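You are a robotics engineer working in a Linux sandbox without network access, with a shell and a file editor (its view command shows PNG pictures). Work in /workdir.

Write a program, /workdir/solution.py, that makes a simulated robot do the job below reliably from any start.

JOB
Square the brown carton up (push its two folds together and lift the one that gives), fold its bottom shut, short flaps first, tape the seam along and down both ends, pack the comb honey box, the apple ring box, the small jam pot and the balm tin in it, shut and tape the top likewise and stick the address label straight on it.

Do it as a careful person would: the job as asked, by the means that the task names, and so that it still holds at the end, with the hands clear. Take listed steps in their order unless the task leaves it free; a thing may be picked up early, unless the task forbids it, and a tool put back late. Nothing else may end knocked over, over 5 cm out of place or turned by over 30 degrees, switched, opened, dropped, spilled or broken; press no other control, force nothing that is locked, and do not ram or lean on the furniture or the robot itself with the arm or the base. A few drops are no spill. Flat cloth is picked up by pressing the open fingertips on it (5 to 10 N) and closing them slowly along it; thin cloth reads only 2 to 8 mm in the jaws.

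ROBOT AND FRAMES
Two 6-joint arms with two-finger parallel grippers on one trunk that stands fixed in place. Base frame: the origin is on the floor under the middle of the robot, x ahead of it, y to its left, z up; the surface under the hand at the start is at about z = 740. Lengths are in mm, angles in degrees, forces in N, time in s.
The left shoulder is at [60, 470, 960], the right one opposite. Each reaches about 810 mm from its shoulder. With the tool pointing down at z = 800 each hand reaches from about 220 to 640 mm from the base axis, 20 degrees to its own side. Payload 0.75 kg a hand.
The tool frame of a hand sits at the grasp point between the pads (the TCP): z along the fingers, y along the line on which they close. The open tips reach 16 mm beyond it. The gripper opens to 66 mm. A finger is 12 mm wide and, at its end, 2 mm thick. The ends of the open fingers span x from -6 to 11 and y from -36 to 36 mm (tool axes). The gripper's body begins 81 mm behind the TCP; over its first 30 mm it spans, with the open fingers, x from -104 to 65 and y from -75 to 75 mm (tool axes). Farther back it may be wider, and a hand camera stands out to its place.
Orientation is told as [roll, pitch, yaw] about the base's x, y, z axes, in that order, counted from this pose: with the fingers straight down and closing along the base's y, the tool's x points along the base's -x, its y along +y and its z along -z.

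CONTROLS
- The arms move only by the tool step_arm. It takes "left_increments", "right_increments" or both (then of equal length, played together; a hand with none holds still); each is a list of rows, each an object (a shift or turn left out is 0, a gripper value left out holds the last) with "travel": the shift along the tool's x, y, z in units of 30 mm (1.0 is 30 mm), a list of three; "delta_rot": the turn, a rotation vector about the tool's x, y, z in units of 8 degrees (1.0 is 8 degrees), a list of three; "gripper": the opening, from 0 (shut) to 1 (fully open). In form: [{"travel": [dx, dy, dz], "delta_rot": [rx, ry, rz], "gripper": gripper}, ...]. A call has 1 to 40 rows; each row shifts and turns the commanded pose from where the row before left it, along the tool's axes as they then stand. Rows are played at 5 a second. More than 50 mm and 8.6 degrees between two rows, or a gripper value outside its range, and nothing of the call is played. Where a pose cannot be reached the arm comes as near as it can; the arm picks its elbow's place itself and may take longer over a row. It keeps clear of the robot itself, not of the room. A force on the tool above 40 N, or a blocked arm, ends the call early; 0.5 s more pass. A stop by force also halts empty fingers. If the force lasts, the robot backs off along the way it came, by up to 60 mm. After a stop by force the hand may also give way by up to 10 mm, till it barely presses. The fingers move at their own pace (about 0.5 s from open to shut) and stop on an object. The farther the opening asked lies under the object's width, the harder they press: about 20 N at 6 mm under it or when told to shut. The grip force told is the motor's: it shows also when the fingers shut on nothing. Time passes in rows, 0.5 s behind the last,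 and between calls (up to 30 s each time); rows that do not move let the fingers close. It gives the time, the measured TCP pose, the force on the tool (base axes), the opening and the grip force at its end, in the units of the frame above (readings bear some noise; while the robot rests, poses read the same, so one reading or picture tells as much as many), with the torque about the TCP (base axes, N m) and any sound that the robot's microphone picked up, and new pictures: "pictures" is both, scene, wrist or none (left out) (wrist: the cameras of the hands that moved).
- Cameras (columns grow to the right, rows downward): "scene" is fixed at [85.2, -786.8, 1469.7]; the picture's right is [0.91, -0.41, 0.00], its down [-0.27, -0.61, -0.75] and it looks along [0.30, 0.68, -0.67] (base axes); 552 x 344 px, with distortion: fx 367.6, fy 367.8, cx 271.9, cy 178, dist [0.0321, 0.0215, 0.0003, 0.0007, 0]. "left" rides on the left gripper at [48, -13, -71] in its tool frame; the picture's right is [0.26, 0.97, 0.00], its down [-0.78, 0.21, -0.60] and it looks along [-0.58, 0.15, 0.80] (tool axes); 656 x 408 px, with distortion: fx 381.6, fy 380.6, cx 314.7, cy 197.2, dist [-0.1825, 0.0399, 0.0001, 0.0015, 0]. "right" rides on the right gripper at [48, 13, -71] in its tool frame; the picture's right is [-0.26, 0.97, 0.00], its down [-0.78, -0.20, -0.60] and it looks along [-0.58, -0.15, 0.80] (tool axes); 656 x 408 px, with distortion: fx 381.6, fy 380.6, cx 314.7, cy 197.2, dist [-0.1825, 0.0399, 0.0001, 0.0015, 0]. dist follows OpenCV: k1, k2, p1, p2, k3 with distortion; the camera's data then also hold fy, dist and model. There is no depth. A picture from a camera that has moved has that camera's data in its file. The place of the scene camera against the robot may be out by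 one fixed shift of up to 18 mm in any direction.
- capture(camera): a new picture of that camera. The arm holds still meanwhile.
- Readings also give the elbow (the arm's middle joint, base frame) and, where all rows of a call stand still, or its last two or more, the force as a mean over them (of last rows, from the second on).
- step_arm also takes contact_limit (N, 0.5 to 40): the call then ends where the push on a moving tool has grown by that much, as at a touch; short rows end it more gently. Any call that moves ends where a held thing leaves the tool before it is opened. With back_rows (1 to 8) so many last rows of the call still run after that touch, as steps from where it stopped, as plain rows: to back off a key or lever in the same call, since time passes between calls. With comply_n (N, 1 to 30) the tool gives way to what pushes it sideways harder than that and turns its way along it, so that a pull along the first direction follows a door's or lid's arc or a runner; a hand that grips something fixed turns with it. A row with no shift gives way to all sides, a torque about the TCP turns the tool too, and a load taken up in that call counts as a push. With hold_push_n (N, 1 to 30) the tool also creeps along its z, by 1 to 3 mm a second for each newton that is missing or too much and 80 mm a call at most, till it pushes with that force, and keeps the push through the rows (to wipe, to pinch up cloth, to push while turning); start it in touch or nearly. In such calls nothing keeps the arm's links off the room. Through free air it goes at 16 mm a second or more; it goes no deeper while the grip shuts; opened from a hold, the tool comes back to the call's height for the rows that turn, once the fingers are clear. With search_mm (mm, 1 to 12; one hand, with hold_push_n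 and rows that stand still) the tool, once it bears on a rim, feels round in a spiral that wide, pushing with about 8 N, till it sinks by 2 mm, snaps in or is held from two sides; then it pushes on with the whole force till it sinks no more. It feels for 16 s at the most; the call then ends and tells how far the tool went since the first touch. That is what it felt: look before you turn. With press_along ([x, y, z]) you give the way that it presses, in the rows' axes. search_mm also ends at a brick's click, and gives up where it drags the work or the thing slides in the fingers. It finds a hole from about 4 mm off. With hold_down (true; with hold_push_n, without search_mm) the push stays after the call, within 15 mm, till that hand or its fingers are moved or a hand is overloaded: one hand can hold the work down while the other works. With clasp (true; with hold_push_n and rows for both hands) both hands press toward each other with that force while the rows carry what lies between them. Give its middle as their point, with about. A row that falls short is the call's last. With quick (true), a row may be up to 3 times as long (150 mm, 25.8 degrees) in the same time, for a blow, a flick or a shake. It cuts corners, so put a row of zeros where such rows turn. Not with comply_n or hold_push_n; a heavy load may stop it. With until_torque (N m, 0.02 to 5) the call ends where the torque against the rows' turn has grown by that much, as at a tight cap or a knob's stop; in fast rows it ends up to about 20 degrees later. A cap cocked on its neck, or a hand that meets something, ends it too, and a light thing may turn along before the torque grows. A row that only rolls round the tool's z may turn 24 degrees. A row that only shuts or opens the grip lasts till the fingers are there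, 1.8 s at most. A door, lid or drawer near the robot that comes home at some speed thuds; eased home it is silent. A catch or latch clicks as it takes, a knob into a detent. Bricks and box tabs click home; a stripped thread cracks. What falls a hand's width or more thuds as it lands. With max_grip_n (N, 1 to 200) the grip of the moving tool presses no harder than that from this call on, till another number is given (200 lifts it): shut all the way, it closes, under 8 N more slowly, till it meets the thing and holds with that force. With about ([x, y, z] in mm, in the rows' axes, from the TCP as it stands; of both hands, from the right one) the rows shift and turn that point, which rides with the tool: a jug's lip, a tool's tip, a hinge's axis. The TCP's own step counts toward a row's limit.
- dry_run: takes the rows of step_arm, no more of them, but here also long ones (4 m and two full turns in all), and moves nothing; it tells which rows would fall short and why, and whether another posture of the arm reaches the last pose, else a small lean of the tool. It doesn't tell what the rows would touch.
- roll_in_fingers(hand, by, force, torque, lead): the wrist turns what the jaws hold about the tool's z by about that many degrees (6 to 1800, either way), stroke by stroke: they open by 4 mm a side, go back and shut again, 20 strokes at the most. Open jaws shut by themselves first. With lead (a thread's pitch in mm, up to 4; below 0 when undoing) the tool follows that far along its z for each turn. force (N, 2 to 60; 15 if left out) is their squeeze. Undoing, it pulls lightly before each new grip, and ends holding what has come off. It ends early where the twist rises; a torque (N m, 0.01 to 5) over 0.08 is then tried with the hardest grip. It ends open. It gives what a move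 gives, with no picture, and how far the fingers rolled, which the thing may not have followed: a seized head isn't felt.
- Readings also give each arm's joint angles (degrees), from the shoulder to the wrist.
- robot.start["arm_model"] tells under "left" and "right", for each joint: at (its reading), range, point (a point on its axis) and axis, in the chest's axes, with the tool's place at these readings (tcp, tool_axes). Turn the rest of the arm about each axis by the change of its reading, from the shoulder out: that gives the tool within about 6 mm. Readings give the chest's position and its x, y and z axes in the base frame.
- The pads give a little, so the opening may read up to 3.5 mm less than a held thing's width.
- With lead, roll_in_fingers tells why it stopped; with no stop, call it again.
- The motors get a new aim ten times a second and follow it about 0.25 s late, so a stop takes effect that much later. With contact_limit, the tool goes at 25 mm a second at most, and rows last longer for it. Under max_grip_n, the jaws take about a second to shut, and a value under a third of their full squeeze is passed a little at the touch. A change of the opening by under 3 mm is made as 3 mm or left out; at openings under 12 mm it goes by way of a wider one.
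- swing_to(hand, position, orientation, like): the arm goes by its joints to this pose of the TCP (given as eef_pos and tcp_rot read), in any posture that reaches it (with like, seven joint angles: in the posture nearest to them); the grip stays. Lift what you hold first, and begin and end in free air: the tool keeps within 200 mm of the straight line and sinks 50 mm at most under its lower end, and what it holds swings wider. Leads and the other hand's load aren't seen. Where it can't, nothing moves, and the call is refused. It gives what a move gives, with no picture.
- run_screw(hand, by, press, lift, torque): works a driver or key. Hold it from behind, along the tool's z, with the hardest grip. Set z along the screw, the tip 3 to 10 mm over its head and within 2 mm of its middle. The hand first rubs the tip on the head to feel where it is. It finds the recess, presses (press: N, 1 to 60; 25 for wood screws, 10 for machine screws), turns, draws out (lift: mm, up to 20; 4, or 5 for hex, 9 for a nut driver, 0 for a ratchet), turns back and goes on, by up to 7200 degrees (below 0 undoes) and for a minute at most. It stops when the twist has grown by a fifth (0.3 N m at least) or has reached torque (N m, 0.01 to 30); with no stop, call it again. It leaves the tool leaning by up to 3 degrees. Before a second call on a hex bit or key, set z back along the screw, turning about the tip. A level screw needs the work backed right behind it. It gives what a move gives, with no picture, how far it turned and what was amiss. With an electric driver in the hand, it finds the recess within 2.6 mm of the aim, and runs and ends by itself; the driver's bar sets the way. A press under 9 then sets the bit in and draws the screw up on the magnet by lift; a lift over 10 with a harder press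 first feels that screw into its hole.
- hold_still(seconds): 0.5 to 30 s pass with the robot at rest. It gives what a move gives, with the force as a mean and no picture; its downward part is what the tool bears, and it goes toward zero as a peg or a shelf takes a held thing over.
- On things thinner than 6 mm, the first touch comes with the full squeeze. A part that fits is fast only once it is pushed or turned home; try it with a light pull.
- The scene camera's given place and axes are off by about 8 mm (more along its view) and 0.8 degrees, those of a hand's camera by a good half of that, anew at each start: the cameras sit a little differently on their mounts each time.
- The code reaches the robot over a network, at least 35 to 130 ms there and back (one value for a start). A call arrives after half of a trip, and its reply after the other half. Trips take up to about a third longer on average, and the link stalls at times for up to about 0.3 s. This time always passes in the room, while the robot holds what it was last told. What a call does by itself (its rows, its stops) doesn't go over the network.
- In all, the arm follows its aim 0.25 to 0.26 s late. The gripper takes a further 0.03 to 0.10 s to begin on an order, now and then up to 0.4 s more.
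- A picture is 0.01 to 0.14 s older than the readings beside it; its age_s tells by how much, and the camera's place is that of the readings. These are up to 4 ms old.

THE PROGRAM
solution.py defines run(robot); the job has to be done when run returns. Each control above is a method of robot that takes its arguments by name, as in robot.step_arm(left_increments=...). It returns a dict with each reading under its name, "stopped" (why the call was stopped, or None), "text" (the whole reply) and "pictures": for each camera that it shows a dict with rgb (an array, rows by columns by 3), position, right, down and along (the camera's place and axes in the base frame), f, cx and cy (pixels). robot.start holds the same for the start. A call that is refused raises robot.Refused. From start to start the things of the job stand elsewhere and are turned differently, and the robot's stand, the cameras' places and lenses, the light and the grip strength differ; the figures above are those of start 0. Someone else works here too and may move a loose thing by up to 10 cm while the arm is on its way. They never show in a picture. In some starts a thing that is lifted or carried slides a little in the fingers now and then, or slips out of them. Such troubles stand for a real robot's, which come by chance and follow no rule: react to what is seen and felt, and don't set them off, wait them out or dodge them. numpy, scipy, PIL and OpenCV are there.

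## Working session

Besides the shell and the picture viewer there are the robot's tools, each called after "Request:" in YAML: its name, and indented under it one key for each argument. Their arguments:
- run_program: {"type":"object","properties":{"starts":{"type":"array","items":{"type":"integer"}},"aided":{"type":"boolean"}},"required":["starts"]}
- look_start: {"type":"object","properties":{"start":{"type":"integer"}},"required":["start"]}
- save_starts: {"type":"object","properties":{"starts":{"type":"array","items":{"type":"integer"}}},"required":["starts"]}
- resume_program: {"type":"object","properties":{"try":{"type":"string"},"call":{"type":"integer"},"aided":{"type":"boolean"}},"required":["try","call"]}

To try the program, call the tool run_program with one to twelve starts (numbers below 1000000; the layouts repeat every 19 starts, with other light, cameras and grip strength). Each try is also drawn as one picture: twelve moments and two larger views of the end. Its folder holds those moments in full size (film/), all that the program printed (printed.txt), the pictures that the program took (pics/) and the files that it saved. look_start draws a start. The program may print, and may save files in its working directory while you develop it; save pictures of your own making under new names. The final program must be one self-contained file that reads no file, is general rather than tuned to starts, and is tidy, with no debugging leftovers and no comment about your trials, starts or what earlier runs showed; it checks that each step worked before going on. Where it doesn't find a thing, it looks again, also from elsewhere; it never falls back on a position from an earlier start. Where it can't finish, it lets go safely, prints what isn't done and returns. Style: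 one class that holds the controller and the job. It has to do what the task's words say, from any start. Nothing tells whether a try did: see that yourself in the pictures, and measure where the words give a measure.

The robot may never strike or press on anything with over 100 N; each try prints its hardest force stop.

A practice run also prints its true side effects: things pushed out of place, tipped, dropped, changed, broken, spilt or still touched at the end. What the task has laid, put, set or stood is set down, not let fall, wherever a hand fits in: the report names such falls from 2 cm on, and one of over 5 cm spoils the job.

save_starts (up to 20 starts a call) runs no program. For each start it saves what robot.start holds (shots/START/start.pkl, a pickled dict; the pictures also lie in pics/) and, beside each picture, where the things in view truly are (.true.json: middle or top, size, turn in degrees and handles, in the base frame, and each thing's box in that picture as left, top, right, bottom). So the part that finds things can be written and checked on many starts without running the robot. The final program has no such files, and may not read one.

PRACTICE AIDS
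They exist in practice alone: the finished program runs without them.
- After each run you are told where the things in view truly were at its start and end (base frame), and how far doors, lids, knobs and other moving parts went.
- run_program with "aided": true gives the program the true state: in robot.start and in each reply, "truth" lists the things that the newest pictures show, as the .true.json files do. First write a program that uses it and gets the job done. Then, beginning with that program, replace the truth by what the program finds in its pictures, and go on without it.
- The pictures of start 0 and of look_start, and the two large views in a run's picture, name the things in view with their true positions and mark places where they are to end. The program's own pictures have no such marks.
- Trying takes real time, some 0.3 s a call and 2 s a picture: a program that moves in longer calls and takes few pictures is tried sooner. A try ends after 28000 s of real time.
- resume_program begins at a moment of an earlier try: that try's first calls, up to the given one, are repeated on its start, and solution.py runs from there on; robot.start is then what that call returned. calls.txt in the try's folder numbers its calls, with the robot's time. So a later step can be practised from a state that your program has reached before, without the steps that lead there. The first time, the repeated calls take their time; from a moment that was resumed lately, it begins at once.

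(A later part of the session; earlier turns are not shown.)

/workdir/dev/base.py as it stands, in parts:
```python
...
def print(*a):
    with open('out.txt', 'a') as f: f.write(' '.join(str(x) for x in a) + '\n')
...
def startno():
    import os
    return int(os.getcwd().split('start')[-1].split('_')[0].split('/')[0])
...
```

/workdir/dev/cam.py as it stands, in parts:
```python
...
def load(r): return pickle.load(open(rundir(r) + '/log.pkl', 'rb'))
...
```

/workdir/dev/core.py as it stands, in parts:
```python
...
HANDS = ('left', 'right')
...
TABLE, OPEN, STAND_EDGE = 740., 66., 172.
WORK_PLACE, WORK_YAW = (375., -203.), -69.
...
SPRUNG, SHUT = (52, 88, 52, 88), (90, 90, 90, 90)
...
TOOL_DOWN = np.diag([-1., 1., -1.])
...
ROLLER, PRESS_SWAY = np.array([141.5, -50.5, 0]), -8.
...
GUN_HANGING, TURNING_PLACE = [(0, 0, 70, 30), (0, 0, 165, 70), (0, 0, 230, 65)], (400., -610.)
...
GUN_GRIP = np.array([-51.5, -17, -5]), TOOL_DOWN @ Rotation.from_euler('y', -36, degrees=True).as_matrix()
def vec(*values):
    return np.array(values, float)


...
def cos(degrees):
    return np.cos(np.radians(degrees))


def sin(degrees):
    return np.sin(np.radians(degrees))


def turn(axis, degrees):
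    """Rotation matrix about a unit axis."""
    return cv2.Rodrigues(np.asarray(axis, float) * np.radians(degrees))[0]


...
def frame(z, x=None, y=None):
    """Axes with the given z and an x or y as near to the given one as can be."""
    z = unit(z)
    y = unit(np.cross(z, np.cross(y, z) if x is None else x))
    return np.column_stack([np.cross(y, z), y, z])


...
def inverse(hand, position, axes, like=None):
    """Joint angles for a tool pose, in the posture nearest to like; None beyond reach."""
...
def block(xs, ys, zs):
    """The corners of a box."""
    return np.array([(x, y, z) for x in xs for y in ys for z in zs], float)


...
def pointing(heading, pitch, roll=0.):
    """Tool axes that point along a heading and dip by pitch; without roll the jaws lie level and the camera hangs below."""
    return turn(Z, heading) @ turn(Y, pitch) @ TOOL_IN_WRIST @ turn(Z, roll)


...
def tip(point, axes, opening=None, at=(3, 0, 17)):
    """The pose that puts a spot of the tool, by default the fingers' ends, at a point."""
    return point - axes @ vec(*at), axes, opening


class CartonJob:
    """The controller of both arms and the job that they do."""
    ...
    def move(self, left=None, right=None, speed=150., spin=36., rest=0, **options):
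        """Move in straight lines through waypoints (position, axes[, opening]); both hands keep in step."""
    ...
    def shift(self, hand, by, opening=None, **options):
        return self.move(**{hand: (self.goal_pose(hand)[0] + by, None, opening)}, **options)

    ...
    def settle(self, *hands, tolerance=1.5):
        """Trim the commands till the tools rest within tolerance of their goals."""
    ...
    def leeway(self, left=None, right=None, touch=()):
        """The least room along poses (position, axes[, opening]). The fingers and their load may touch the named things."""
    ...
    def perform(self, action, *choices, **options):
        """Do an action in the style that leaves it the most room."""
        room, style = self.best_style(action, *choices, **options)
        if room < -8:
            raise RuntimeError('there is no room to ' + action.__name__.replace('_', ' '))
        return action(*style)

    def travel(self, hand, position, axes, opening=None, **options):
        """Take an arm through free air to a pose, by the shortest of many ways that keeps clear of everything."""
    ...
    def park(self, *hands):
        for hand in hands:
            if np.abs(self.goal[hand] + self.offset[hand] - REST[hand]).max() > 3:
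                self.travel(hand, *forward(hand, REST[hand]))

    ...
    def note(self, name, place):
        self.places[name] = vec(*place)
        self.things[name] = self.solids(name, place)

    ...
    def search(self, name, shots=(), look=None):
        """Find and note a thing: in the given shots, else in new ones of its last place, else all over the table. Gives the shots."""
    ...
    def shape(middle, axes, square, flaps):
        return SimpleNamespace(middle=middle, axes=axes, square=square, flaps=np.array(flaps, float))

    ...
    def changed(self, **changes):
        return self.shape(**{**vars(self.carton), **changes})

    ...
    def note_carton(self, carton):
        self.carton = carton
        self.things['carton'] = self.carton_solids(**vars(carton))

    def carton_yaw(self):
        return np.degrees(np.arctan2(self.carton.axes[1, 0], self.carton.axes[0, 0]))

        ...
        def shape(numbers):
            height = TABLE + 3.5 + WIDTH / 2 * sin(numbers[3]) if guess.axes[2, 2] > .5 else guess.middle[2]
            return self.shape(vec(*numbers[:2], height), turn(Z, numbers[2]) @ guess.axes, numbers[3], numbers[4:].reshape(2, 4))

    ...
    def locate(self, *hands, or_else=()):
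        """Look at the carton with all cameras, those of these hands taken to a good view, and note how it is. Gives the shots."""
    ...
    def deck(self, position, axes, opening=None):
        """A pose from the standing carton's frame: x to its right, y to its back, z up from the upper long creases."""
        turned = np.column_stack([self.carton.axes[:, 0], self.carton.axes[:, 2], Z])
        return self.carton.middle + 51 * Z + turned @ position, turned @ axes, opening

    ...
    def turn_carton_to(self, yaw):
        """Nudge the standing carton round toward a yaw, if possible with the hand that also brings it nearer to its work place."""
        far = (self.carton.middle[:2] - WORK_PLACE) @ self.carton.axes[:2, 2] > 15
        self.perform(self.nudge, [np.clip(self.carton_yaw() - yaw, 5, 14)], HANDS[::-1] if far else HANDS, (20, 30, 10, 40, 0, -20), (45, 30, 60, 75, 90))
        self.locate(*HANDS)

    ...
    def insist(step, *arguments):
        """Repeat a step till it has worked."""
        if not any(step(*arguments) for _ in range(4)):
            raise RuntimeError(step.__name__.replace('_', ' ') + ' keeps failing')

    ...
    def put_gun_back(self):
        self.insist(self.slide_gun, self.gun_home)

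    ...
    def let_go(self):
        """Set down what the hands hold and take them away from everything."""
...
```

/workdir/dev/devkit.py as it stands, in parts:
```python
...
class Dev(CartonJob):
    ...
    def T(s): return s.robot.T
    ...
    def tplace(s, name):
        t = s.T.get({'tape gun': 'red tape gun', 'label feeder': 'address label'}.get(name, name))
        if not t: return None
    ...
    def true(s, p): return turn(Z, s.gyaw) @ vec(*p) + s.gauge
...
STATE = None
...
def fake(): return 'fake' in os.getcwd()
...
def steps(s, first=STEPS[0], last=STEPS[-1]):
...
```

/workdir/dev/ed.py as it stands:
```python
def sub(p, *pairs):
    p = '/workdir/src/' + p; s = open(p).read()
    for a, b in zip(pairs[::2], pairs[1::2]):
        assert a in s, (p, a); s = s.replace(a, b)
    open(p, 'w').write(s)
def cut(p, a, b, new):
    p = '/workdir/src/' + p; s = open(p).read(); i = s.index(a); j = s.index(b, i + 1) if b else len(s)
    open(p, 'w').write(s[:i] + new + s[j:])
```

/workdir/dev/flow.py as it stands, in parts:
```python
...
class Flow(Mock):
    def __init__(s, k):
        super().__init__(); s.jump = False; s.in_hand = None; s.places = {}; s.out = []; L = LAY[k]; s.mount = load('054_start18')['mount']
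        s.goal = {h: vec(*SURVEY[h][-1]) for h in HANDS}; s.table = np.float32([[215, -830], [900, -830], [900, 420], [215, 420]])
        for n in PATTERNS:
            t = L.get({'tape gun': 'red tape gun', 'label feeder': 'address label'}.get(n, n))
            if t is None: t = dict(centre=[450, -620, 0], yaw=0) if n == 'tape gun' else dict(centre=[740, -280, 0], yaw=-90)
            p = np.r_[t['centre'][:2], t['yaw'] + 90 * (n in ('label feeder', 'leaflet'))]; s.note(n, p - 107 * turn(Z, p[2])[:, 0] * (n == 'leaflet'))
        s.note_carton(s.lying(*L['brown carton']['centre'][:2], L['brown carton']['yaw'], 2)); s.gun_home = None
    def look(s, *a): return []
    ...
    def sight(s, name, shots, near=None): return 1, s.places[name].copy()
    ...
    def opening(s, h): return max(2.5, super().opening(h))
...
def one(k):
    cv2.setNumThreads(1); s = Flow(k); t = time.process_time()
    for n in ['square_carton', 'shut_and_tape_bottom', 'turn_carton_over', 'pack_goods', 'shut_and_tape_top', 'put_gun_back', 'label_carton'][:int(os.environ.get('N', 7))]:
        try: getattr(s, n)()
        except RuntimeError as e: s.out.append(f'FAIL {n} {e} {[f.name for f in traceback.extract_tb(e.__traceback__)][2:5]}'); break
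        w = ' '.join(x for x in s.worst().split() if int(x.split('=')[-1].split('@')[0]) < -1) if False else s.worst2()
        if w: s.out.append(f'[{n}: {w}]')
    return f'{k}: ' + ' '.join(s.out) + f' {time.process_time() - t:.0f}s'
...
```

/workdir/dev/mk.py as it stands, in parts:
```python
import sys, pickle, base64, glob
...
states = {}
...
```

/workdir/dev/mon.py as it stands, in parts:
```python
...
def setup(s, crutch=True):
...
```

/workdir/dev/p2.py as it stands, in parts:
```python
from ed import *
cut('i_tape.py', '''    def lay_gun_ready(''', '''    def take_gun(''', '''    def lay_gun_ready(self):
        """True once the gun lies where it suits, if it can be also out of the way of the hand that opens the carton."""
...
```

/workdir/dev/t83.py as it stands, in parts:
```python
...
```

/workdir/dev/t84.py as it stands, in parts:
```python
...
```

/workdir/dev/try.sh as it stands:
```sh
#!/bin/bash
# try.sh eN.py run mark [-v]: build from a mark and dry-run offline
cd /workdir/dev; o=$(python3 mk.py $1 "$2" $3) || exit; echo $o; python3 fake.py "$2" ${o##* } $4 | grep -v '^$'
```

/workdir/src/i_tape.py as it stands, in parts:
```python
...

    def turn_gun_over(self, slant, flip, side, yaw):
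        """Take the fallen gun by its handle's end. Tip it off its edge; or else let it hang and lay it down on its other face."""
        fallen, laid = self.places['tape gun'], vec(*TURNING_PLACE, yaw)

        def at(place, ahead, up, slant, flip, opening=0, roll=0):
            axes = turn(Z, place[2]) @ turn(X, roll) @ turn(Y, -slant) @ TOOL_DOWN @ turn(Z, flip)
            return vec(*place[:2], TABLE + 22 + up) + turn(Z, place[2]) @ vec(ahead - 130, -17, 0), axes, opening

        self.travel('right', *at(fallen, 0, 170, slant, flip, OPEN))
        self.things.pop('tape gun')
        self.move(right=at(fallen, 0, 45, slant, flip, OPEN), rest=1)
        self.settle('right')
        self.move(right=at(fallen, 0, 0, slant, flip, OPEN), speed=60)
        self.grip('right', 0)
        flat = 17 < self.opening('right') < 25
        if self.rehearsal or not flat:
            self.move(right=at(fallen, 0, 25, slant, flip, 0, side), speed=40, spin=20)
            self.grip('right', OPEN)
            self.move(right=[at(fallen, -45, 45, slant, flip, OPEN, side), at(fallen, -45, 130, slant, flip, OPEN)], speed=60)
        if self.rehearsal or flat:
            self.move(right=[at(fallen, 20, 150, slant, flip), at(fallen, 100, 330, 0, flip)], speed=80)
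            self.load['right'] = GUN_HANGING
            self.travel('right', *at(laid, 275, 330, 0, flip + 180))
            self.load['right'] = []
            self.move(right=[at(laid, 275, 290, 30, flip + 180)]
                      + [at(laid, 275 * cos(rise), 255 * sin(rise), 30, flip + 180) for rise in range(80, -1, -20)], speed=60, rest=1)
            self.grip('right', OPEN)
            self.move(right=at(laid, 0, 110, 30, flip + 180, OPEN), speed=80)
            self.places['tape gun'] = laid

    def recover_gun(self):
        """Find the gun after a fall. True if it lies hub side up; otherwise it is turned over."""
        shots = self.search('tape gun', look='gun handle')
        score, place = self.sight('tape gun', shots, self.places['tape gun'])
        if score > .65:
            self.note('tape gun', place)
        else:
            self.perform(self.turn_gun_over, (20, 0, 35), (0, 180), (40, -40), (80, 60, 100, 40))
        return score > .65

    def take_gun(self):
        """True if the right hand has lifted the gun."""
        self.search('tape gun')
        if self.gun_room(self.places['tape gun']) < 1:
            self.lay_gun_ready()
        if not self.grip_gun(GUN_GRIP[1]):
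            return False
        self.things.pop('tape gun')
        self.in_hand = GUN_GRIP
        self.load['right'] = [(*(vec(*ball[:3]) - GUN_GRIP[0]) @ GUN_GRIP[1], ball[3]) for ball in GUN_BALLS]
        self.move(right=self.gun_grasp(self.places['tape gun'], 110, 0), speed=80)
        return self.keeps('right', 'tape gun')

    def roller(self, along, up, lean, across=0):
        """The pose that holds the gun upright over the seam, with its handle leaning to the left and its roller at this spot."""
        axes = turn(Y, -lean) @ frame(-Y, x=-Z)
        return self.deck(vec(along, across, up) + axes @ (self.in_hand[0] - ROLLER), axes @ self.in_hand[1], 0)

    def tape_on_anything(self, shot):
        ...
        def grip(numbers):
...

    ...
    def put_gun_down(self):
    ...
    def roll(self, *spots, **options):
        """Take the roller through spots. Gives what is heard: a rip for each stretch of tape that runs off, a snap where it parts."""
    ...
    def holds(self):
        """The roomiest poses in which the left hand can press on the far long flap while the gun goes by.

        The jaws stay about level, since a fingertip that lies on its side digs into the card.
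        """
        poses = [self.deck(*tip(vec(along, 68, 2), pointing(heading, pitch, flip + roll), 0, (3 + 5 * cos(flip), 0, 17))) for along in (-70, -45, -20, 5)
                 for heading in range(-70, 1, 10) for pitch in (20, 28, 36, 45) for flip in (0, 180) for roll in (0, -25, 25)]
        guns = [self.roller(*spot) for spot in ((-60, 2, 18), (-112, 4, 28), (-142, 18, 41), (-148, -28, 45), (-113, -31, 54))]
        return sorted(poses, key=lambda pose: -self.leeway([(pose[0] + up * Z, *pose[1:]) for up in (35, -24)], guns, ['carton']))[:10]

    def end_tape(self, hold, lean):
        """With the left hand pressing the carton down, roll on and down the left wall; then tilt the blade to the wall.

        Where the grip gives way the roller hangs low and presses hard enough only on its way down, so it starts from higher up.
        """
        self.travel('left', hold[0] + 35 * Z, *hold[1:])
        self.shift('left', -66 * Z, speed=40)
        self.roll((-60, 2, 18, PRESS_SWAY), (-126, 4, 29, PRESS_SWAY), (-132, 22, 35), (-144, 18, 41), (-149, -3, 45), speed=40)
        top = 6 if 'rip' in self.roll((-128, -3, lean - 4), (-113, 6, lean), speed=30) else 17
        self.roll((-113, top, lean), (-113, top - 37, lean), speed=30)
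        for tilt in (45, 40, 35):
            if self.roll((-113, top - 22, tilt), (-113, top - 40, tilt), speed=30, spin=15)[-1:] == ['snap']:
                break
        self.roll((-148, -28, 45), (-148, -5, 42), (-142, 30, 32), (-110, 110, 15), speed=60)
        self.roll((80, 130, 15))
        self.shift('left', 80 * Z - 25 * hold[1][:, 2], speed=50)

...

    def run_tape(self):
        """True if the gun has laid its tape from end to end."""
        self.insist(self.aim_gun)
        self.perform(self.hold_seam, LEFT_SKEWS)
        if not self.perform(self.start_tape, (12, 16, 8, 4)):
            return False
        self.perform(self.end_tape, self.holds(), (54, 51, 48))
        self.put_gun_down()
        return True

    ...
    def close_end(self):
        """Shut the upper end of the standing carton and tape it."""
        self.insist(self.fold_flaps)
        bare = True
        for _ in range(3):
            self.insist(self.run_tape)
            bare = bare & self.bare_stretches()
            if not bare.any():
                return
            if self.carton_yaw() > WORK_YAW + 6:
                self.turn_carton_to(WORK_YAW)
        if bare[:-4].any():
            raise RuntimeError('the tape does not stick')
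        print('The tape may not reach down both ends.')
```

```bash
cd /workdir; cat src/g_stand.py src/h_flaps.py; grep -h "carton \[" runs/070_*/out.txt | awk '{print $3,$4,$5,$6}' | head -0; for r in runs/070_*; do grep -B1 "== set_upright\|== fold_flaps" $r/out.txt | grep carton | awk '{printf "%s %s %s | ", $3,$4,$5}'; echo; done
```

```text
    # ---------------------------------------------------------------- standing the carton up

    def deck(self, position, axes, opening=None):
        """A pose from the standing carton's frame: x to its right, y to its back, z up from the upper long creases."""
        turned = np.column_stack([self.carton.axes[:, 0], self.carton.axes[:, 2], Z])
        return self.carton.middle + 51 * Z + turned @ position, turned @ axes, opening

    def plan_stand_up(self):
        """The roomiest way to stand the lying carton on its far end by its upper near flap: room, poses and the carton after it."""
        middle, axes, square = self.carton.middle, self.carton.axes, self.carton.square
        standing = turn(Z, WORK_YAW) @ turn(X, -90)
        slant = 85 * vec(cos(square), 0, sin(square))
        pinch = vec(0, -112, slant[2] + 2)
        foot = 53 if self.carton.flaps[1].min() > 80 else 136
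        corners = np.vstack([block((-120, 120), (-136, foot), [0]) + side * (slant + 3 * Z) for side in (-1, 1)])
        end = vec(*WORK_PLACE, TABLE + foot) + standing @ (85 * Z - slant)

        def way(pitch, swing):
            grasp, tilted = frame(turn(Z, swing) @ Y, x=turn(Z, swing) @ X), axes @ turn(X, -pitch)
            poses = [(middle + axes @ pinch + 11 * Z - back * (tilted @ grasp)[:, 2], tilted @ grasp, OPEN) for back in (60, 0)]
            for share in np.linspace(0, 1, 7):
                turned, centre = blend(tilted, standing, share), middle + (end - middle) * share
                centre[2] = TABLE + 25 * np.sqrt(share) - (corners @ turned.T)[:, 2].min()
                poses.append((centre + turned @ pinch, turned @ grasp, 0))
            return poses + [(end + standing @ pinch - 2 * Z, standing @ grasp, 0)]

        best = -np.inf, None
        for swing, pitch in itertools.product((0, 15, -15, 30, -30, -38, -45), (8, 15, 22, 27)):
            if best[0] < 10:
                poses = way(pitch, swing)
                best = max(best, (self.leeway(None, poses, ['carton']) - max(0, pitch - 22), poses), key=lambda option: option[0])
        return *best, self.changed(middle=end, axes=standing)

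    def stand_up(self):
        """Stand the lying carton up, and keep hold of its flap."""
        room, poses, standing = self.plan_stand_up()
        if room < -12:
            raise RuntimeError('there is no room to stand the carton up')
        self.park('left')
        self.travel('right', *poses[0])
        self.move(right=poses[1], speed=70)
        self.move(right=[(*poses[1][:2], 30), (*poses[2][:2], 16)], speed=60)
        self.grip('right', 0)
        self.move(right=poses[3:-1], speed=90, spin=25)
        self.move(right=poses[-1], speed=35, rest=2)
        self.note_carton(standing)

    def take_by_flap(self, side, tilt):
        """Pinch the standing carton's far or near flap from above."""
        def at(up):
            slant = vec(cos(self.carton.square), sin(self.carton.square), 0)
            return self.deck(side * 87 * slant + (61 + up) * Z, frame(-Z, x=X) @ turn(Y, tilt), OPEN)

        self.travel('right', *at(70))
        self.move(right=at(0), speed=70)
        self.grip('right', 0)

    def hold_upright(self, sides):
        """True if the carton stands and the right hand holds it by a long flap on one of these sides."""
        before = self.carton
        if before.axes[2, 2] > .5:
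            self.stand_up()
        else:
            self.perform(self.take_by_flap, sides, (0, 15, -15, 30, -30))
        if self.opening('right') > 1:
            return True
        self.release_flap(before, self.shape(np.r_[WORK_PLACE, before.middle[2]], before.axes, before.square, before.flaps))
        return False

    def release_flap(self, *or_else):
        self.grip('right', 40)
        position, axes = self.goal_pose('right')
        self.move(right=max(((position + 65 * Z + along * self.carton.axes[:, 0], axes) for along in (0, 30, 60, 90)),
                            key=lambda pose: min(8, self.leeway(right=pose, touch=['carton']))), speed=70)
        self.locate(*HANDS, or_else=or_else)

    def square_up(self):
        """While the right hand holds the back, push the front past square so that it springs back to square."""
        first = self.carton.square
        middle = self.carton.middle + 85 * self.carton.axes @ vec(cos(first), 0, sin(first) - 1)

        def push(square, off=0):
            return tip(middle + self.carton.axes @ vec(-124 - 150 * cos(square) - off, -14, 85 - 150 * sin(square)), pointing(-90, 25), 0)

        self.travel('left', *push(first - 8, 25))
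        self.move([push(square) for square in (80, 95, 110, 125)], speed=70, rest=5)
        self.move([push(square) for square in (110, 95, 88)] + [push(88, 30)], speed=60)
        self.shift('left', vec(0, 60, 60))
        self.note_carton(self.changed(middle=middle, square=90))

    def misplaced(self, slack):
        """How many times the slack, in mm and thirds of a degree, the standing carton is off its work place."""
        return max(np.linalg.norm(self.carton.middle[:2] - WORK_PLACE), 3 * abs(self.carton_yaw() - WORK_YAW)) / slack

    def straighten(self, *slacks):
        """Slide the carton, which the right hand holds by a flap, till it is within the slack of its work place."""
        for slack in slacks:
            self.locate('left')
            if self.misplaced(slack) < 1:
                break
            carton, (position, axes) = self.carton, self.goal_pose('right')
            middle, turned = vec(*WORK_PLACE, carton.middle[2]), turn(Z, WORK_YAW - self.carton_yaw())
            self.move(right=(middle + turned @ (position - carton.middle), turned @ axes), speed=30, spin=10, rest=2)
            self.note_carton(self.changed(middle=middle, axes=turned @ carton.axes))

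    def set_upright(self):
        """True once the open carton stands square on its work place."""
        lying, skewed = self.carton.axes[2, 2] > .5, self.carton.square < 78
        if lying or skewed or self.misplaced(17) > 1:
            if not self.hold_upright([1] if skewed else (-1, 1)):
                return False
            if skewed and not lying:
                self.straighten(45)
            if skewed:
                self.square_up()
            self.straighten(7, 11)
            self.release_flap()
        return self.carton.square >= 78 and self.misplaced(17) <= 1

    # ---------------------------------------------------------------- shutting the flaps

    @staticmethod
    def on_flap(heading, angle, out, along=0.):
        """A spot on the outside of the upper flap that folds toward heading, out from its crease, in the deck's frame."""
        reach, height = (87, 0) if heading % 180 else (122, -4)
        return turn(Z, heading) @ vec(out * sin(angle) - 2 * cos(angle) - reach, along, out * cos(angle) + 2 * sin(angle) + height)

    def crease_short_flaps(self, left_skew, right_skew):
        """Fold both short flaps in by pressing on their edges, which hardly shoves the carton."""
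        def both(angle, press):
            slope, overlap = (np.interp(angle, (20, 40, 55, 70, 100), row) for row in ((-16, 0, 15, 25, 33), (26, 24, 22, 20, 18)))
            return [self.deck(*ski(self.on_flap(heading, angle, FLAP, askew) - press * Z, turn(Z, heading) @ turn(Y, slope) @ Z, heading + askew, 40, overlap))
                    for heading, askew in ((0, left_skew), (180, right_skew))]

        for hand, pose in zip(HANDS, both(0, -35)):
            self.travel(hand, *pose)
        self.move(*both(0, -6))
        self.move_both([both(angle, press) for angle, press in ((0, 7), (8, 9), (16, 9), (25, 9), (40, 9), (55, 8), (70, 7), (82, 6), (94, 6))], speed=45)
        self.move_both([both(angle, -4) for angle in (80, 65, 50)] + [both(50, -70)], speed=90)
        self.note_carton(self.with_flaps(0, 47, 0, 47))

    def shut_flaps(self, left_skew, right_skew):
        """Hold both short flaps down, lever the front flap over them, fold the back flap, and keep the left hand on the seam."""
        def left(spot, press, pitch, opening=0, roll=0, skew=left_skew):
            return self.deck(*tip(spot - press * Z, pointing(skew, pitch, roll), opening, (8, 0, 17)))

        def corner(heading, angle, press, aside=0):
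            roll = np.interp(angle, (16, 40, 55), (20, 8, 0))
            spot = self.on_flap(heading + 90, angle, FLAP, 117) - turn(Z, heading) @ vec(0, aside, press)
            return self.deck(*ski(spot, turn(Z, heading) @ turn(X, roll) @ turn(Y, -5) @ Z, heading + (right_skew if heading else left_skew), 0, 58))

        def lever(spot, press, pitch=68, opening=OPEN):
            return self.deck(*tip(spot - press * Z, pointing(-90, pitch, 90), opening, (3, -opening / 2 - 1, 17)))

        def shorts(angle, press):
            return (left(self.on_flap(0, angle, np.interp(angle, (50, 90), (48, 31)), 30), press, 31, skew=max(left_skew, -12)),
                    lever(self.on_flap(180, angle, 62, 68), press))

        for hand, pose in zip(HANDS, shorts(45, -75)):
            self.travel(hand, *pose)
        self.move(*shorts(45, -5), speed=90)
        self.move_both([shorts(angle, press) for angle, press in ((60, 2), (75, 6), (90, 10))], speed=50)
        self.move(right=[lever(vec(60, -out, -2), 9, 68, opening) for out, opening in ((76, 56), (83, 46), (85, 38))], speed=25)
        self.move(right=[lever(vec(60, -85, -2), 9, pitch, opening) for pitch, opening in ((65, 30), (61, 22), (56, 14))], speed=25, spin=12)
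        self.move(right=lever(vec(60, -85, -2), 9, 38, 14), spin=15)
        self.move([left(vec(-88, 30, 0), -75, 25, skew=max(left_skew, -12)), corner(0, 44, -25)], speed=90)
        self.move([corner(0, 44, -3), corner(0, 44, 12)], speed=40)
        self.move(right=[lever(vec(60, -out, up), 0, pitch, 44) for out, up, pitch in ((70, 0, 40), (35, 22, 50), (-5, 55, 62), (-20, 95, 76))], speed=70)
        self.move([corner(0, 60, 14), corner(0, 75, 14), corner(0, 90, 14, 14)], speed=50)
        self.move(left(vec(-100, -50, 2), 22, 26, 0, 15), speed=50)
        self.note_carton(self.with_flaps(90, 90, 0, 90))
        self.travel('right', *corner(180, 0, -35))
        self.move(right=corner(180, 0, -6))
        self.move(right=[corner(180, angle, 15) for angle in (0, 8, 16, 25, 35, 45)], speed=45)
        self.move(right=[corner(180, 60, 13), corner(180, 75, 11), corner(180, 90, 10, 6)], speed=45)
        self.move([left(vec(-90, -14, 2), 12, 30, 0, 22), left(vec(-80, 0, 2), 14, 30, 28, 22), left(vec(-80, 0, 2), 32, 30, 28)], speed=40)
        self.shift('right', 90 * Z)
        self.shift('left', 90 * Z, speed=70)
        self.note_carton(self.with_flaps(*SPRUNG))

    def fold_flaps(self):
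        """True once the long flaps lie over the short ones. They spring half open again till they are taped."""
        self.insist(self.set_upright)
        if self.carton.flaps[0, 1::2].min() < 30:
            self.perform(self.crease_short_flaps, LEFT_SKEWS, RIGHT_SKEWS)
            self.locate(*HANDS)
        self.perform(self.shut_flaps, LEFT_SKEWS, RIGHT_SKEWS)
        self.locate(*HANDS, or_else=[self.with_flaps(front, 55, back, 55) for front, back in ((0, 0), (50, 0))])
        return self.carton.flaps[0].min() > 35
[378 -209] y-70 | #68 202s cpu21 | [375 -211] y-70 | [374 -205] y-69 | [372 -207] y-69 | 
[373 -193] y-70 | #88 278s cpu49 | [372 -191] y-70 | [380 -207] y-69 | [373 -197] y-71 | 
[367 -183] y-68 | [374 -202] y-68 | #103 284s cpu41 | [367 -199] y-69 | [375 -205] y-69 | 
[380 -208] y-68 | #76 238s cpu35 | [375 -207] y-68 | [376 -208] y-69 | [366 -200] y-70 | 
[365 -187] y-69 | [373 -195] y-69 | #99 296s cpu49 | [368 -201] y-69 | [377 -206] y-69 | [366 -198] y-70 | 
[374 -201] y-70 | #101 325s cpu74 | [368 -198] y-70 | [380 -207] y-69 | [372 -198] y-69 | 
[378 -201] y-67 | #87 266s cpu47 | [378 -199] y-65 | [376 -204] y-69 | [366 -194] y-71 | 
[363 -182] y-69 | [375 -202] y-68 | #111 310s cpu51 | [370 -205] y-67 | [375 -203] y-69 | [371 -211] y-69 | 
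[362 -190] y-67 | [372 -202] y-68 | #93 270s cpu38 | [370 -204] y-68 | [377 -203] y-69 | [376 -208] y-69 | 
[368 -192] y-69 | #78 240s cpu41 | [367 -193] y-70 | [379 -206] y-69 | [368 -196] y-69 | 
```

```bash
cd /workdir/dev; cat > x.py <<'E'
from ed import *
sub('i_tape.py', "(-132, 22, 35), (-144, 18, 41), (-149, -3, 45), speed=40)", "(-132, 22, 35), (-144, 18, 38), (-149, -3, 41), speed=40)",
 "self.holds(), (54, 51, 48))", "self.holds(), (54, 51, 48, 45))", "(-142, 18, 41), (-148, -28, 45), (-113, -31, 54))]", "(-142, 18, 38), (-148, -28, 42), (-113, -31, 54))]",
 "self.roll((-148, -28, 45), (-148, -5, 42),", "self.roll((-148, -28, 42), (-148, -5, 39),")
E
python3 x.py; python3 mk.py; cat > t85.py <<'E'
from flow import *
for mid, yaw, z in (((390, -225), -65, 876), ((375, -203), -65, 876), ((375, -203), -69, 876), ((375, -203), -73, 876), ((375, -203), -65, 793)):
    s = Flow(8); s.note_carton(s.shape(vec(*mid, z), turn(Z, yaw) @ turn(X, -90), 90, [SHUT, [0] * 4])); s.in_hand = GUN_GRIP[0] + (-1, 1, -2), turn(vec(-1, -3, -1), 1) @ GUN_GRIP[1]
    print(mid, yaw, z)
    for sp in ((-110, 110, 15), (-20, 120, 15), (80, 130, 15), (80, 130, 28), (80, 100, 15), (60, 100, 15), (165, 45, 24), (0, 2, 15)): print('  ', sp, inverse('right', *s.roller(*sp)[:2]).round())
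E
python3 t85.py
```

```text
(390, -225) -65 876
   (-110, 110, 15) [  68.    1.   70.  -41.   76. -146.]
   (-20, 120, 15) [  55.   -9.   80.  -33.   69. -157.]
   (80, 130, 15) [  36.  -15.   83.  -18.   63. -176.]
   (80, 130, 28) [  50.  -12.   84.  -39.   67. -167.]
   (80, 100, 15) [  36.  -17.   91.  -19.   57. -174.]
   (60, 100, 15) [  40.  -16.   90.  -23.   59. -169.]
   (165, 45, 24) [  28.  -20.  106.  -23.   43. -180.]
   (0, 2, 15) [  52.  -14.  107.  -39.   48. -145.]
(375, -203) -65 876
   (-110, 110, 15) [  72.    4.   66.  -42.   78. -144.]
   (-20, 120, 15) [  60.   -7.   77.  -36.   71. -153.]
   (80, 130, 15) [  41.  -15.   83.  -23.   65. -170.]
   (80, 130, 28) [  55.  -11.   83.  -42.   70. -163.]
   (80, 100, 15) [  41.  -16.   91.  -24.   59. -168.]
   (60, 100, 15) [  46.  -15.   90.  -27.   61. -164.]
   (165, 45, 24) [  34.  -20.  107.  -29.   46. -172.]
   (0, 2, 15) [  57.  -12.  106.  -42.   51. -140.]
(375, -203) -69 876
   (-110, 110, 15) [  71.    7.   62.  -44.   82. -142.]
   (-20, 120, 15) [  61.   -5.   75.  -39.   74. -149.]
   (80, 130, 15) [  44.  -14.   83.  -28.   67. -165.]
   (80, 130, 28) [  56.   -9.   81.  -45.   74. -159.]
   (80, 100, 15) [  44.  -16.   91.  -29.   62. -161.]
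   (60, 100, 15) [  48.  -15.   89.  -32.   64. -158.]
   (165, 45, 24) [  36.  -21.  107.  -34.   49. -165.]
   (0, 2, 15) [  58.  -11.  104.  -45.   55. -135.]
(375, -203) -73 876
   (-110, 110, 15) [  71.   11.   57.  -45.   85. -141.]
   (-20, 120, 15) [  62.   -3.   73.  -41.   78. -146.]
   (80, 130, 15) [  46.  -14.   82.  -32.   70. -159.]
   (80, 130, 28) [  58.   -8.   80.  -47.   78. -156.]
   (80, 100, 15) [  46.  -16.   90.  -33.   65. -156.]
   (60, 100, 15) [  50.  -14.   88.  -36.   67. -152.]
   (165, 45, 24) [  39.  -21.  107.  -39.   53. -158.]
   (0, 2, 15) [  59.   -9.  102.  -47.   59. -131.]
(375, -203) -65 793
   (-110, 110, 15) [  72.    1.   87.  -46.   66. -132.]
   (-20, 120, 15) [  60.  -10.   97.  -41.   59. -142.]
   (80, 130, 15) [  41.  -18.  103.  -27.   50. -162.]
   (80, 130, 28) [  55.  -13.  102.  -47.   59. -151.]
   (80, 100, 15) [  41.  -19.  109.  -30.   45. -159.]
   (60, 100, 15) [  46.  -17.  108.  -33.   47. -154.]
   (165, 45, 24) [  34.  -19.  121.  -40.   32. -158.]
   (0, 2, 15) [  57.   -9.  119.  -54.   40. -123.]
```

```bash
cd /workdir/dev; cat > x.py <<'E'
from ed import *
sub('i_tape.py', "self.roll((80, 130, 15))", "self.roll((60, 130, 22))")
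cut('i_tape.py', '    def turn_gun_over(', '    def take_gun(', '''    def turn_gun_over(self, slant, flip, yaw):
        """Take the fallen gun by its handle's end. Tip it off its edge; or else let it hang and lay it down on its other face."""
        fallen, laid = self.places['tape gun'], vec(*TURNING_PLACE, yaw)

        def at(place, ahead, up, slant, opening=0, roll=0):
            axes = turn(Z, place[2]) @ turn(X, roll) @ turn(Y, -slant) @ TOOL_DOWN @ turn(Z, flip + 180 * (place is laid))
            return vec(*place[:2], TABLE + 22 + up) + turn(Z, place[2]) @ vec(ahead - 130, -17, 0), axes, opening

        self.travel('right', *at(fallen, 0, 170, slant, OPEN))
        self.things.pop('tape gun')
        self.move(right=at(fallen, 0, 45, slant, OPEN), rest=1)
        self.settle('right')
        self.move(right=at(fallen, 0, 0, slant, OPEN), speed=60)
        self.grip('right', 0)
        if not self.rehearsal and not 17 < self.opening('right') < 25:
            tipped = max((at(fallen, 0, 25, slant, 0, roll) for roll in (40, -40)), key=lambda pose: self.leeway(right=pose))
            self.move(right=tipped, speed=40, spin=20)
            self.grip('right', OPEN)
            self.shift('right', 80 * Z - 60 * tipped[1][:, 2], speed=60)
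            return
        hanging, over = at(fallen, 60, 330, 0), at(laid, 275, 330, 0)
        self.move(right=[at(fallen, 20, 150, slant), ((hanging[0] + over[0]) / 2, hanging[1])], speed=80)
        self.load['right'] = GUN_HANGING
        self.travel('right', *over)
        self.load['right'] = []
        self.move(right=[at(laid, 275, 290, 30)] + [at(laid, 275 * cos(rise), 255 * sin(rise), 30) for rise in range(80, -1, -20)], speed=60, rest=1)
        self.grip('right', OPEN)
        self.move(right=at(laid, 0, 110, 30, OPEN), speed=80)
        self.places['tape gun'] = laid

    def recover_gun(self):
        """Find the gun after a fall. True if it lies hub side up; otherwise it is turned over."""
        shots = self.search('tape gun', look='gun handle')
        score, place = self.sight('tape gun', shots, self.places['tape gun'])
        if score > .65:
            self.note('tape gun', place)
        else:
            self.perform(self.turn_gun_over, (20, 0, 35, -20), (0, 180), (80, 60, 100, 40))
        return score > .65

''')
sub('i_tape.py', '''        for _ in range(3):
            self.insist(self.run_tape)
''', '''        for _ in range(3):
            if self.carton_yaw() > WORK_YAW + 5:
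                self.turn_carton_to(WORK_YAW)
            self.insist(self.run_tape)
''', '''            if self.carton_yaw() > WORK_YAW + 6:
                self.turn_carton_to(WORK_YAW)
''', '')
E
python3 x.py; python3 mk.py; sed -i "s/for n in PATTERNS:/for n in [n for n in PATTERNS if n != 'gun handle']:/" flow.py; sed -i "s/(20, 0, 35), (0, 180), (40, -40), (80, 60, 100, 40)/(20, 0, 35, -20), (0, 180), (80, 60, 100, 40)/" t83.py; sed -i "s/(54, 51, 48)/(54, 51, 48, 45)/" t84.py; python3 t83.py; python3 t84.py
```

```text
0 [ 438. -623. -165.] end [ 560. -574.] room 15 [0, 0, 80]  |  [] 0s
0 [ 433. -527.   16.] end [ 313. -578.] room 16 [0, 0, 80]  |  [] 0s
0 [ 476. -673.   83.] end [ 476. -804.] room 16 [0, 0, 80]  |  [] 0s
0 [ 360. -499.   15.] end [ 239. -549.] room 23 [-20, 0, 80]  |  [] 0s
0 [ 381. -591. -170.] end [ 506. -551.] room 18 [20, 180, 80]  |  [] 1s
3 [ 345. -630.  108.] end [ 402. -748.] room 16 [20, 0, 80]  |  [] 0s
3 [ 429. -660.  -24.] end [ 303. -623.] room 18 [0, 0, 80]  |  [] 0s
3 [ 411. -646.   84.] end [ 416. -777.] room 19 [20, 0, 80]  |  [] 0s
3 [ 403. -557.   86.] end [ 410. -688.] room 23 [20, 0, 80]  |  [] 0s
3 [ 493. -620.   53.] end [ 429. -735.] room 23 [20, 0, 80]  |  [] 0s
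6 [ 421. -608.  -47.] end [ 321. -524.] room 15 [0, 0, 80]  |  [] 0s
6 [ 394. -473.   48.] end [ 319. -580.] room 19 [20, 0, 80]  |  [] 0s
6 [ 351. -669.  126.] end [ 441. -764.] room 13 [-20, 0, 80] rq5=13@turn_gun_over |  [] 0s
6 [ 463. -670. -105.] end [ 481. -540.] room 23 [20, 0, 80]  |  [] 0s
6 [ 477. -651.  -22.] end [ 350. -618.] room 22 [0, 0, 80]  |  [] 0s
9 [ 478. -620.   37.] end [ 385. -712.] room 23 [20, 0, 80]  |  [] 0s
9 [ 462. -530.  150.] end [ 583. -581.] room 16 [-20, 0, 80]  |  [] 0s
9 [ 476. -487. -170.] end [ 602. -449.] room 20 [-20, 180, 80]  |  [] 0s
9 [ 404. -578. -157.] end [ 517. -511.] room 20 [0, 0, 80]  |  [] 0s
9 [ 463. -614.   74.] end [ 444. -743.] room 21 [20, 0, 80]  |  [] 0s
12 [ 373. -481. -112.] end [ 405. -354.] room 23 [20, 0, 80]  |  [] 0s
12 [ 360. -607.  -97.] end [ 359. -475.] room 23 [20, 0, 80]  |  [] 0s
12 [ 444. -656.  143.] end [ 558. -721.] room 22 [-20, 180, 80]  |  [] 0s
12 [ 476. -679.   15.] end [ 355. -729.] room 21 [20, 0, 80]  |  [] 0s
12 [ 407. -582.  154.] end [ 531. -624.] room 23 [0, 180, 80]  |  [] 0s
15 [ 448. -509.  -56.] end [ 361. -410.] room 19 [20, 0, 80]  |  [] 0s
15 [ 452. -607.  -15.] end [ 322. -589.] room 18 [0, 0, 80]  |  [] 0s
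15 [ 496. -516.  124.] end [ 582. -615.] room 15 [0, 0, 80] rlim=15@<lambda> |  [] 0s
15 [ 424. -482. -173.] end [ 552. -450.] room 23 [0, 180, 80]  |  [] 0s
15 [ 481. -598.  -97.] end [ 479. -467.] room 23 [20, 0, 80]  |  [] 0s
18 [ 398. -529.  -79.] end [ 356. -405.] room 23 [20, 0, 80]  |  [] 0s
18 [ 344. -476.   23.] end [ 231. -543.] room 14 [-20, 0, 80] rstand=14@turn_gun_over |  [] 0s
18 [ 440. -559.   -9.] end [ 308. -556.] room 15 [0, 0, 80] rq5=15@<lambda> |  [] 0s
18 [ 351. -614.   85.] end [ 356. -745.] room 23 [20, 0, 80]  |  [] 0s
18 [ 334. -525.   62.] end [ 289. -648.] room 23 [20, 0, 80]  |  [] 0s
(8, (375, -203), -73, 876) room 12 lean 51 apart=11@end_tape llim=12@end_tape rq3=15@end_tape
(8, (375, -203), -65, 876) room 9 lean 54 rlim=9@end_tape
(8, (368, -179), -73, 876) room -inf lean 54 FAIL the right arm cannot reach [ 306.   49. 1119.] @[1610, 20]
(8, (368, -179), -65, 876) room 12 lean 54 rlim=12@end_tape
(8, (385, -175), -73, 876) room -inf lean 54 FAIL the right arm cannot reach [ 325.   46. 1122.] @[1610, 20]
(8, (385, -175), -65, 876) room 10 lean 54 rlim=10@end_tape
(8, (360, -170), -73, 876) room -inf lean 54 FAIL the right arm cannot reach [ 300.   51. 1122.] @[1610, 20]
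(8, (360, -170), -65, 876) room 14 lean 54 rlim=14@end_tape
(8, (360, -220), -73, 876) room 12 lean 54 apart=11@end_tape llim=12@end_tape
(8, (360, -220), -65, 876) room 9 lean 54 rlim=10@end_tape apart=11@end_tape
(8, (390, -225), -73, 876) room 11 lean 54 apart=-1@end_tape llim=12@end_tape rlim=14@end_tape
(8, (390, -225), -65, 876) room 5 lean 54 rlim=5@end_tape apart=11@end_tape llim=14@end_tape
(9, (375, -203), -73, 793) room 3 lean 54 apart=2@end_tape llim=3@end_tape
(9, (375, -203), -65, 793) room 9 lean 54 apart=6@end_tape llim=10@end_tape ltable=11@end_tape
(9, (368, -179), -73, 793) room 7 lean 51 apart=2@end_tape llim=7@end_tape llabel fee=9@end_tape rlim=13@end_tape
(9, (368, -179), -65, 793) room 10 lean 54 apart=6@end_tape ltable=11@end_tape llim=13@end_tape
(9, (385, -175), -73, 793) room 4 lean 48 apart=-0@end_tape llabel fee=4@end_tape llim=5@end_tape rlim=14@end_tape rq3=14@end_tape
(9, (385, -175), -65, 793) room 10 lean 54 apart=6@end_tape ltable=11@end_tape llabel fee=11@end_tape llim=12@end_tape
(9, (360, -170), -73, 793) room 10 lean 48 apart=4@end_tape llim=10@end_tape rq3=13@end_tape llabel fee=13@end_tape rlim=14@end_tape
(9, (360, -170), -65, 793) room 12 lean 54 apart=6@end_tape llabel fee=12@end_tape llim=14@end_tape
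(9, (360, -220), -73, 793) room 8 lean 54 apart=-1@end_tape llabel fee=8@end_tape llim=8@end_tape
(9, (360, -220), -65, 793) room 11 lean 54 llim=11@end_tape apart=11@end_tape llabel fee=13@end_tape
(9, (390, -225), -73, 793) room 4 lean 51 apart=-4@end_tape llim=4@end_tape llabel fee=6@end_tape
(9, (390, -225), -65, 793) room 7 lean 54 apart=1@end_tape llabel fee=7@end_tape llim=9@end_tape
```

```bash
cd /workdir/dev; cat > x.py <<'E'
from ed import *
sub('i_tape.py', '''            if self.carton_yaw() > WORK_YAW + 5:
                self.turn_carton_to(WORK_YAW)
            self.insist(self.run_tape)
''', '''            self.bring_ends_in_reach()
            self.insist(self.run_tape)
''', '''        axes = turn(Y, -lean) @ frame(-Y, x=-Z)
        return self.deck(vec(along, across, up) + axes @ (self.in_hand[0] - ROLLER), axes @ self.in_hand[1], 0)
''', '''        axes, grip = turn(Y, -lean) @ frame(-Y, x=-Z), self.in_hand or GUN_GRIP
        return self.deck(vec(along, across, up) + axes @ (grip[0] - ROLLER), axes @ grip[1], 0)
''', '''    def run_tape(self):
''', '''    def shove(self, heading, pitch):
        """Push the carton a little to the right by its left wall."""
        def at(out):
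            return self.deck(*tip(vec(-124 - out, 0, -75), pointing(heading, pitch), 0))

        self.travel('left', *at(25))
        self.move([at(-26), at(25)], speed=30)
        self.note_carton(self.changed(middle=self.carton.middle + 22 * self.carton.axes[:, 0]))

    def bring_ends_in_reach(self):
        """Move the carton if folding has left it where the gun can't get round one of its ends."""
        if self.carton_yaw() > WORK_YAW + 5:
            self.turn_carton_to(WORK_YAW)
        stretched = inverse('right', *self.roller(-144, 18, 38)[:2])
        if stretched is None or stretched[2] < 36:
            self.perform(self.shove, (0, -20, 20), (30, 45, 60, 75))
            self.locate(*HANDS)

    def run_tape(self):
''')
E
python3 x.py; python3 mk.py; cat > e45.py <<'E'
def gunstate(s):
    t = s.T['red tape gun']; c = s.true(t['centre']); h = s.true(t['handles'][0]); return f"true c{c.round()} h{h.round()} yaw{t['yaw']} tilt{t['tilt']}" + ' old' * (s.robot.n - t['_n'] > 1)
def recover_gun(s):
    if fake(): s.note('tape gun', s.places['tape gun']); s.flips = getattr(s, 'flips', 0) + 1; return s.flips % 2 == 0 or s.perform(s.turn_gun_over, (20, 0, 35, -20), (0, 180), (80, 60, 100, 40))
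    shots = s.search('tape gun', look='gun handle'); p = s.places['tape gun']; h = vec(*p[:2], 0) + turn(Z, p[2]) @ vec(-94, -17, 0)
    a = CartonJob.sight(s, 'gun handle', shots, p)[0]; score, place = CartonJob.sight(s, 'tape gun', shots, p); t = s.T['red tape gun']
    print(f'  #{s.robot.n} recover handle {a:.2f} normal {score:.2f}', p.round(), 'h', h[:2].round(), gunstate(s))
    if score > .65 and t['tilt'] < 20: s.note('tape gun', place); return True
    if t['tilt'] < 20: print('  CRUTCH normal'); s.note('tape gun', s.tplace('tape gun')); return True
    if score > .65: print('  CRUTCH not normal')
    s.perform(s.turn_gun_over, (20, 0, 35, -20), (0, 180), (80, 60, 100, 40)); return False
def sight(s, name, shots, near=None):
    return CartonJob.sight(s, name, shots, near) if name == 'gun handle' else sight0(s, name, shots, near)
def turn_gun_over(s, *a):
    if s.rehearsal: return CartonJob.turn_gun_over(s, *a)
    grip0 = Dev.grip; seen = []
    def grip(s, h, o, **k):
        if o > 60 and not fake(): s.look('scene', 'right'); seen.append(f'| g{s.opening(h):.0f} ' + gunstate(s))
        r = grip0(s, h, 22 if fake() and o == 0 else o, **k); seen.append(f'g{s.opening(h):.1f}'); return r
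    s.grip = lambda *a, **k: grip(s, *a, **k)
    try: CartonJob.turn_gun_over(s, *a)
    finally: del s.grip; print(f'  #{s.robot.n} turned', a, *seen)
sight0 = Dev.sight; Dev.sight = sight; Dev.recover_gun = recover_gun; Dev.turn_gun_over = turn_gun_over
def drop(s, kind, rng):
    s.insist(s.take_gun); opts = []
    for _ in range(600):
        yaw = rng.uniform(-180, 180); c = vec(rng.uniform(360, 470), rng.uniform(-640, -540), TABLE + (rng.uniform(85, 125) if kind < 2 else rng.uniform(250, 380)))
        G = turn(Z, yaw) @ (turn(X, 90) @ turn(Z, 5), turn(X, -90) @ turn(Z, -15), turn(Y, rng.uniform(40, 100)) @ turn(X, rng.uniform(-30, 30)))[kind]
        pose = c + G @ GUN_GRIP[0], G @ GUN_GRIP[1], 0
        if s.leeway(right=pose) > 12: opts.append(pose)
    for pose in opts[:5]:
        try: s.travel('right', *pose, rest=2)
        except RuntimeError: continue
        s.grip('right', OPEN); s.load['right'] = []; s.shift('right', 50 * Z - 50 * pose[1][:, 2]); s.in_hand = None; print(f'  #{s.robot.n} dropped', kind)
        s.things['tape gun'] = [block((280, 560), (-750, -450), (740, 900))]; s.park('right'); s.things.pop('tape gun'); s.insist(s.recover_gun); return
    print('no drop', kind, len(opts)); s.put_gun_down()
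def games(s):
    rng = np.random.default_rng(startno()); s.park(*HANDS)
    for kind in ((-1, 0, 2), (1, 2, 0), (2, 1, -1))[startno() % 3]:
        try:
            if kind < 0: s.search('tape gun'); s.perform(s.turn_gun_over, (20, 0, 35, -20), (0, 180), (80, 60, 100, 40)); s.insist(s.recover_gun)
            else: drop(s, kind, rng)
        except RuntimeError as e: print('GAME FAILED', kind, e); return
    s.put_gun_back(); print('  gun back', gunstate(s), s.gun_home.round())
def bring_ends_in_reach(s):
    q = inverse('right', *s.roller(-144, 18, 38)[:2]); print(f'  #{s.robot.n} reach', s.carton.middle[:2].round(), round(s.carton_yaw()), q is not None and round(q[2]))
    if startno() == 123 and not hasattr(s, 'shoved'): s.shoved = 1; s.perform(s.shove, (0, -20, 20), (30, 45, 60, 75)); s.locate(*HANDS)
    CartonJob.bring_ends_in_reach(s)
Dev.bring_ends_in_reach = bring_ends_in_reach
def exp(s):
    setup(s, False)
    if STATE: games(s)
    elif startno() in (114, 119, 132): steps(s)
    else:
        steps(s, last='square_carton')
        try: steps(s, 'shut_and_tape_bottom', 'shut_and_tape_bottom')
        except RuntimeError as e: print('FAILED', e); s.let_go()
        games(s)
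    s.let_go()
E
time ./try.sh mon.py,e45.py 070_start74 shut_and_tape_bottom; time N=2 python3 flow.py 0 1 2 3
```

```text
/workdir/runs/070_start74 call 243
  #257 dropped 2
  #271 turned (0, 0, 80) g22.0 g66.0
  #284 dropped 1
  #298 turned (20, 0, 80) g22.0 g66.0
  #312 turned (20, 0, 80) g22.0 g66.0
  #325 turned (20, 0, 80) g22.0 g66.0
  gun back true c[480 -628 769] h[388 -652 769] yaw5.0 tilt0 old [453 -623 7]
0:  11s
1: slide[ 480 -635   15] 8s
2: slide[ 380 -610   15] drag:carton[45.  0.  0.][8.] 28s
3: drag:carton[45. 30.  0.][0.] 26s
real	0m7.579s
user	0m6.856s
sys	0m0.274s

real	0m40.296s
user	1m13.872s
sys	0m0.218s
```

```bash
cd /workdir/dev; python3 mk.py mon.py,e45.py; tail -3 ../solution.py
```

```text
        except RuntimeError as e: print('FAILED', e); s.let_go()
        games(s)
    s.let_go()
```

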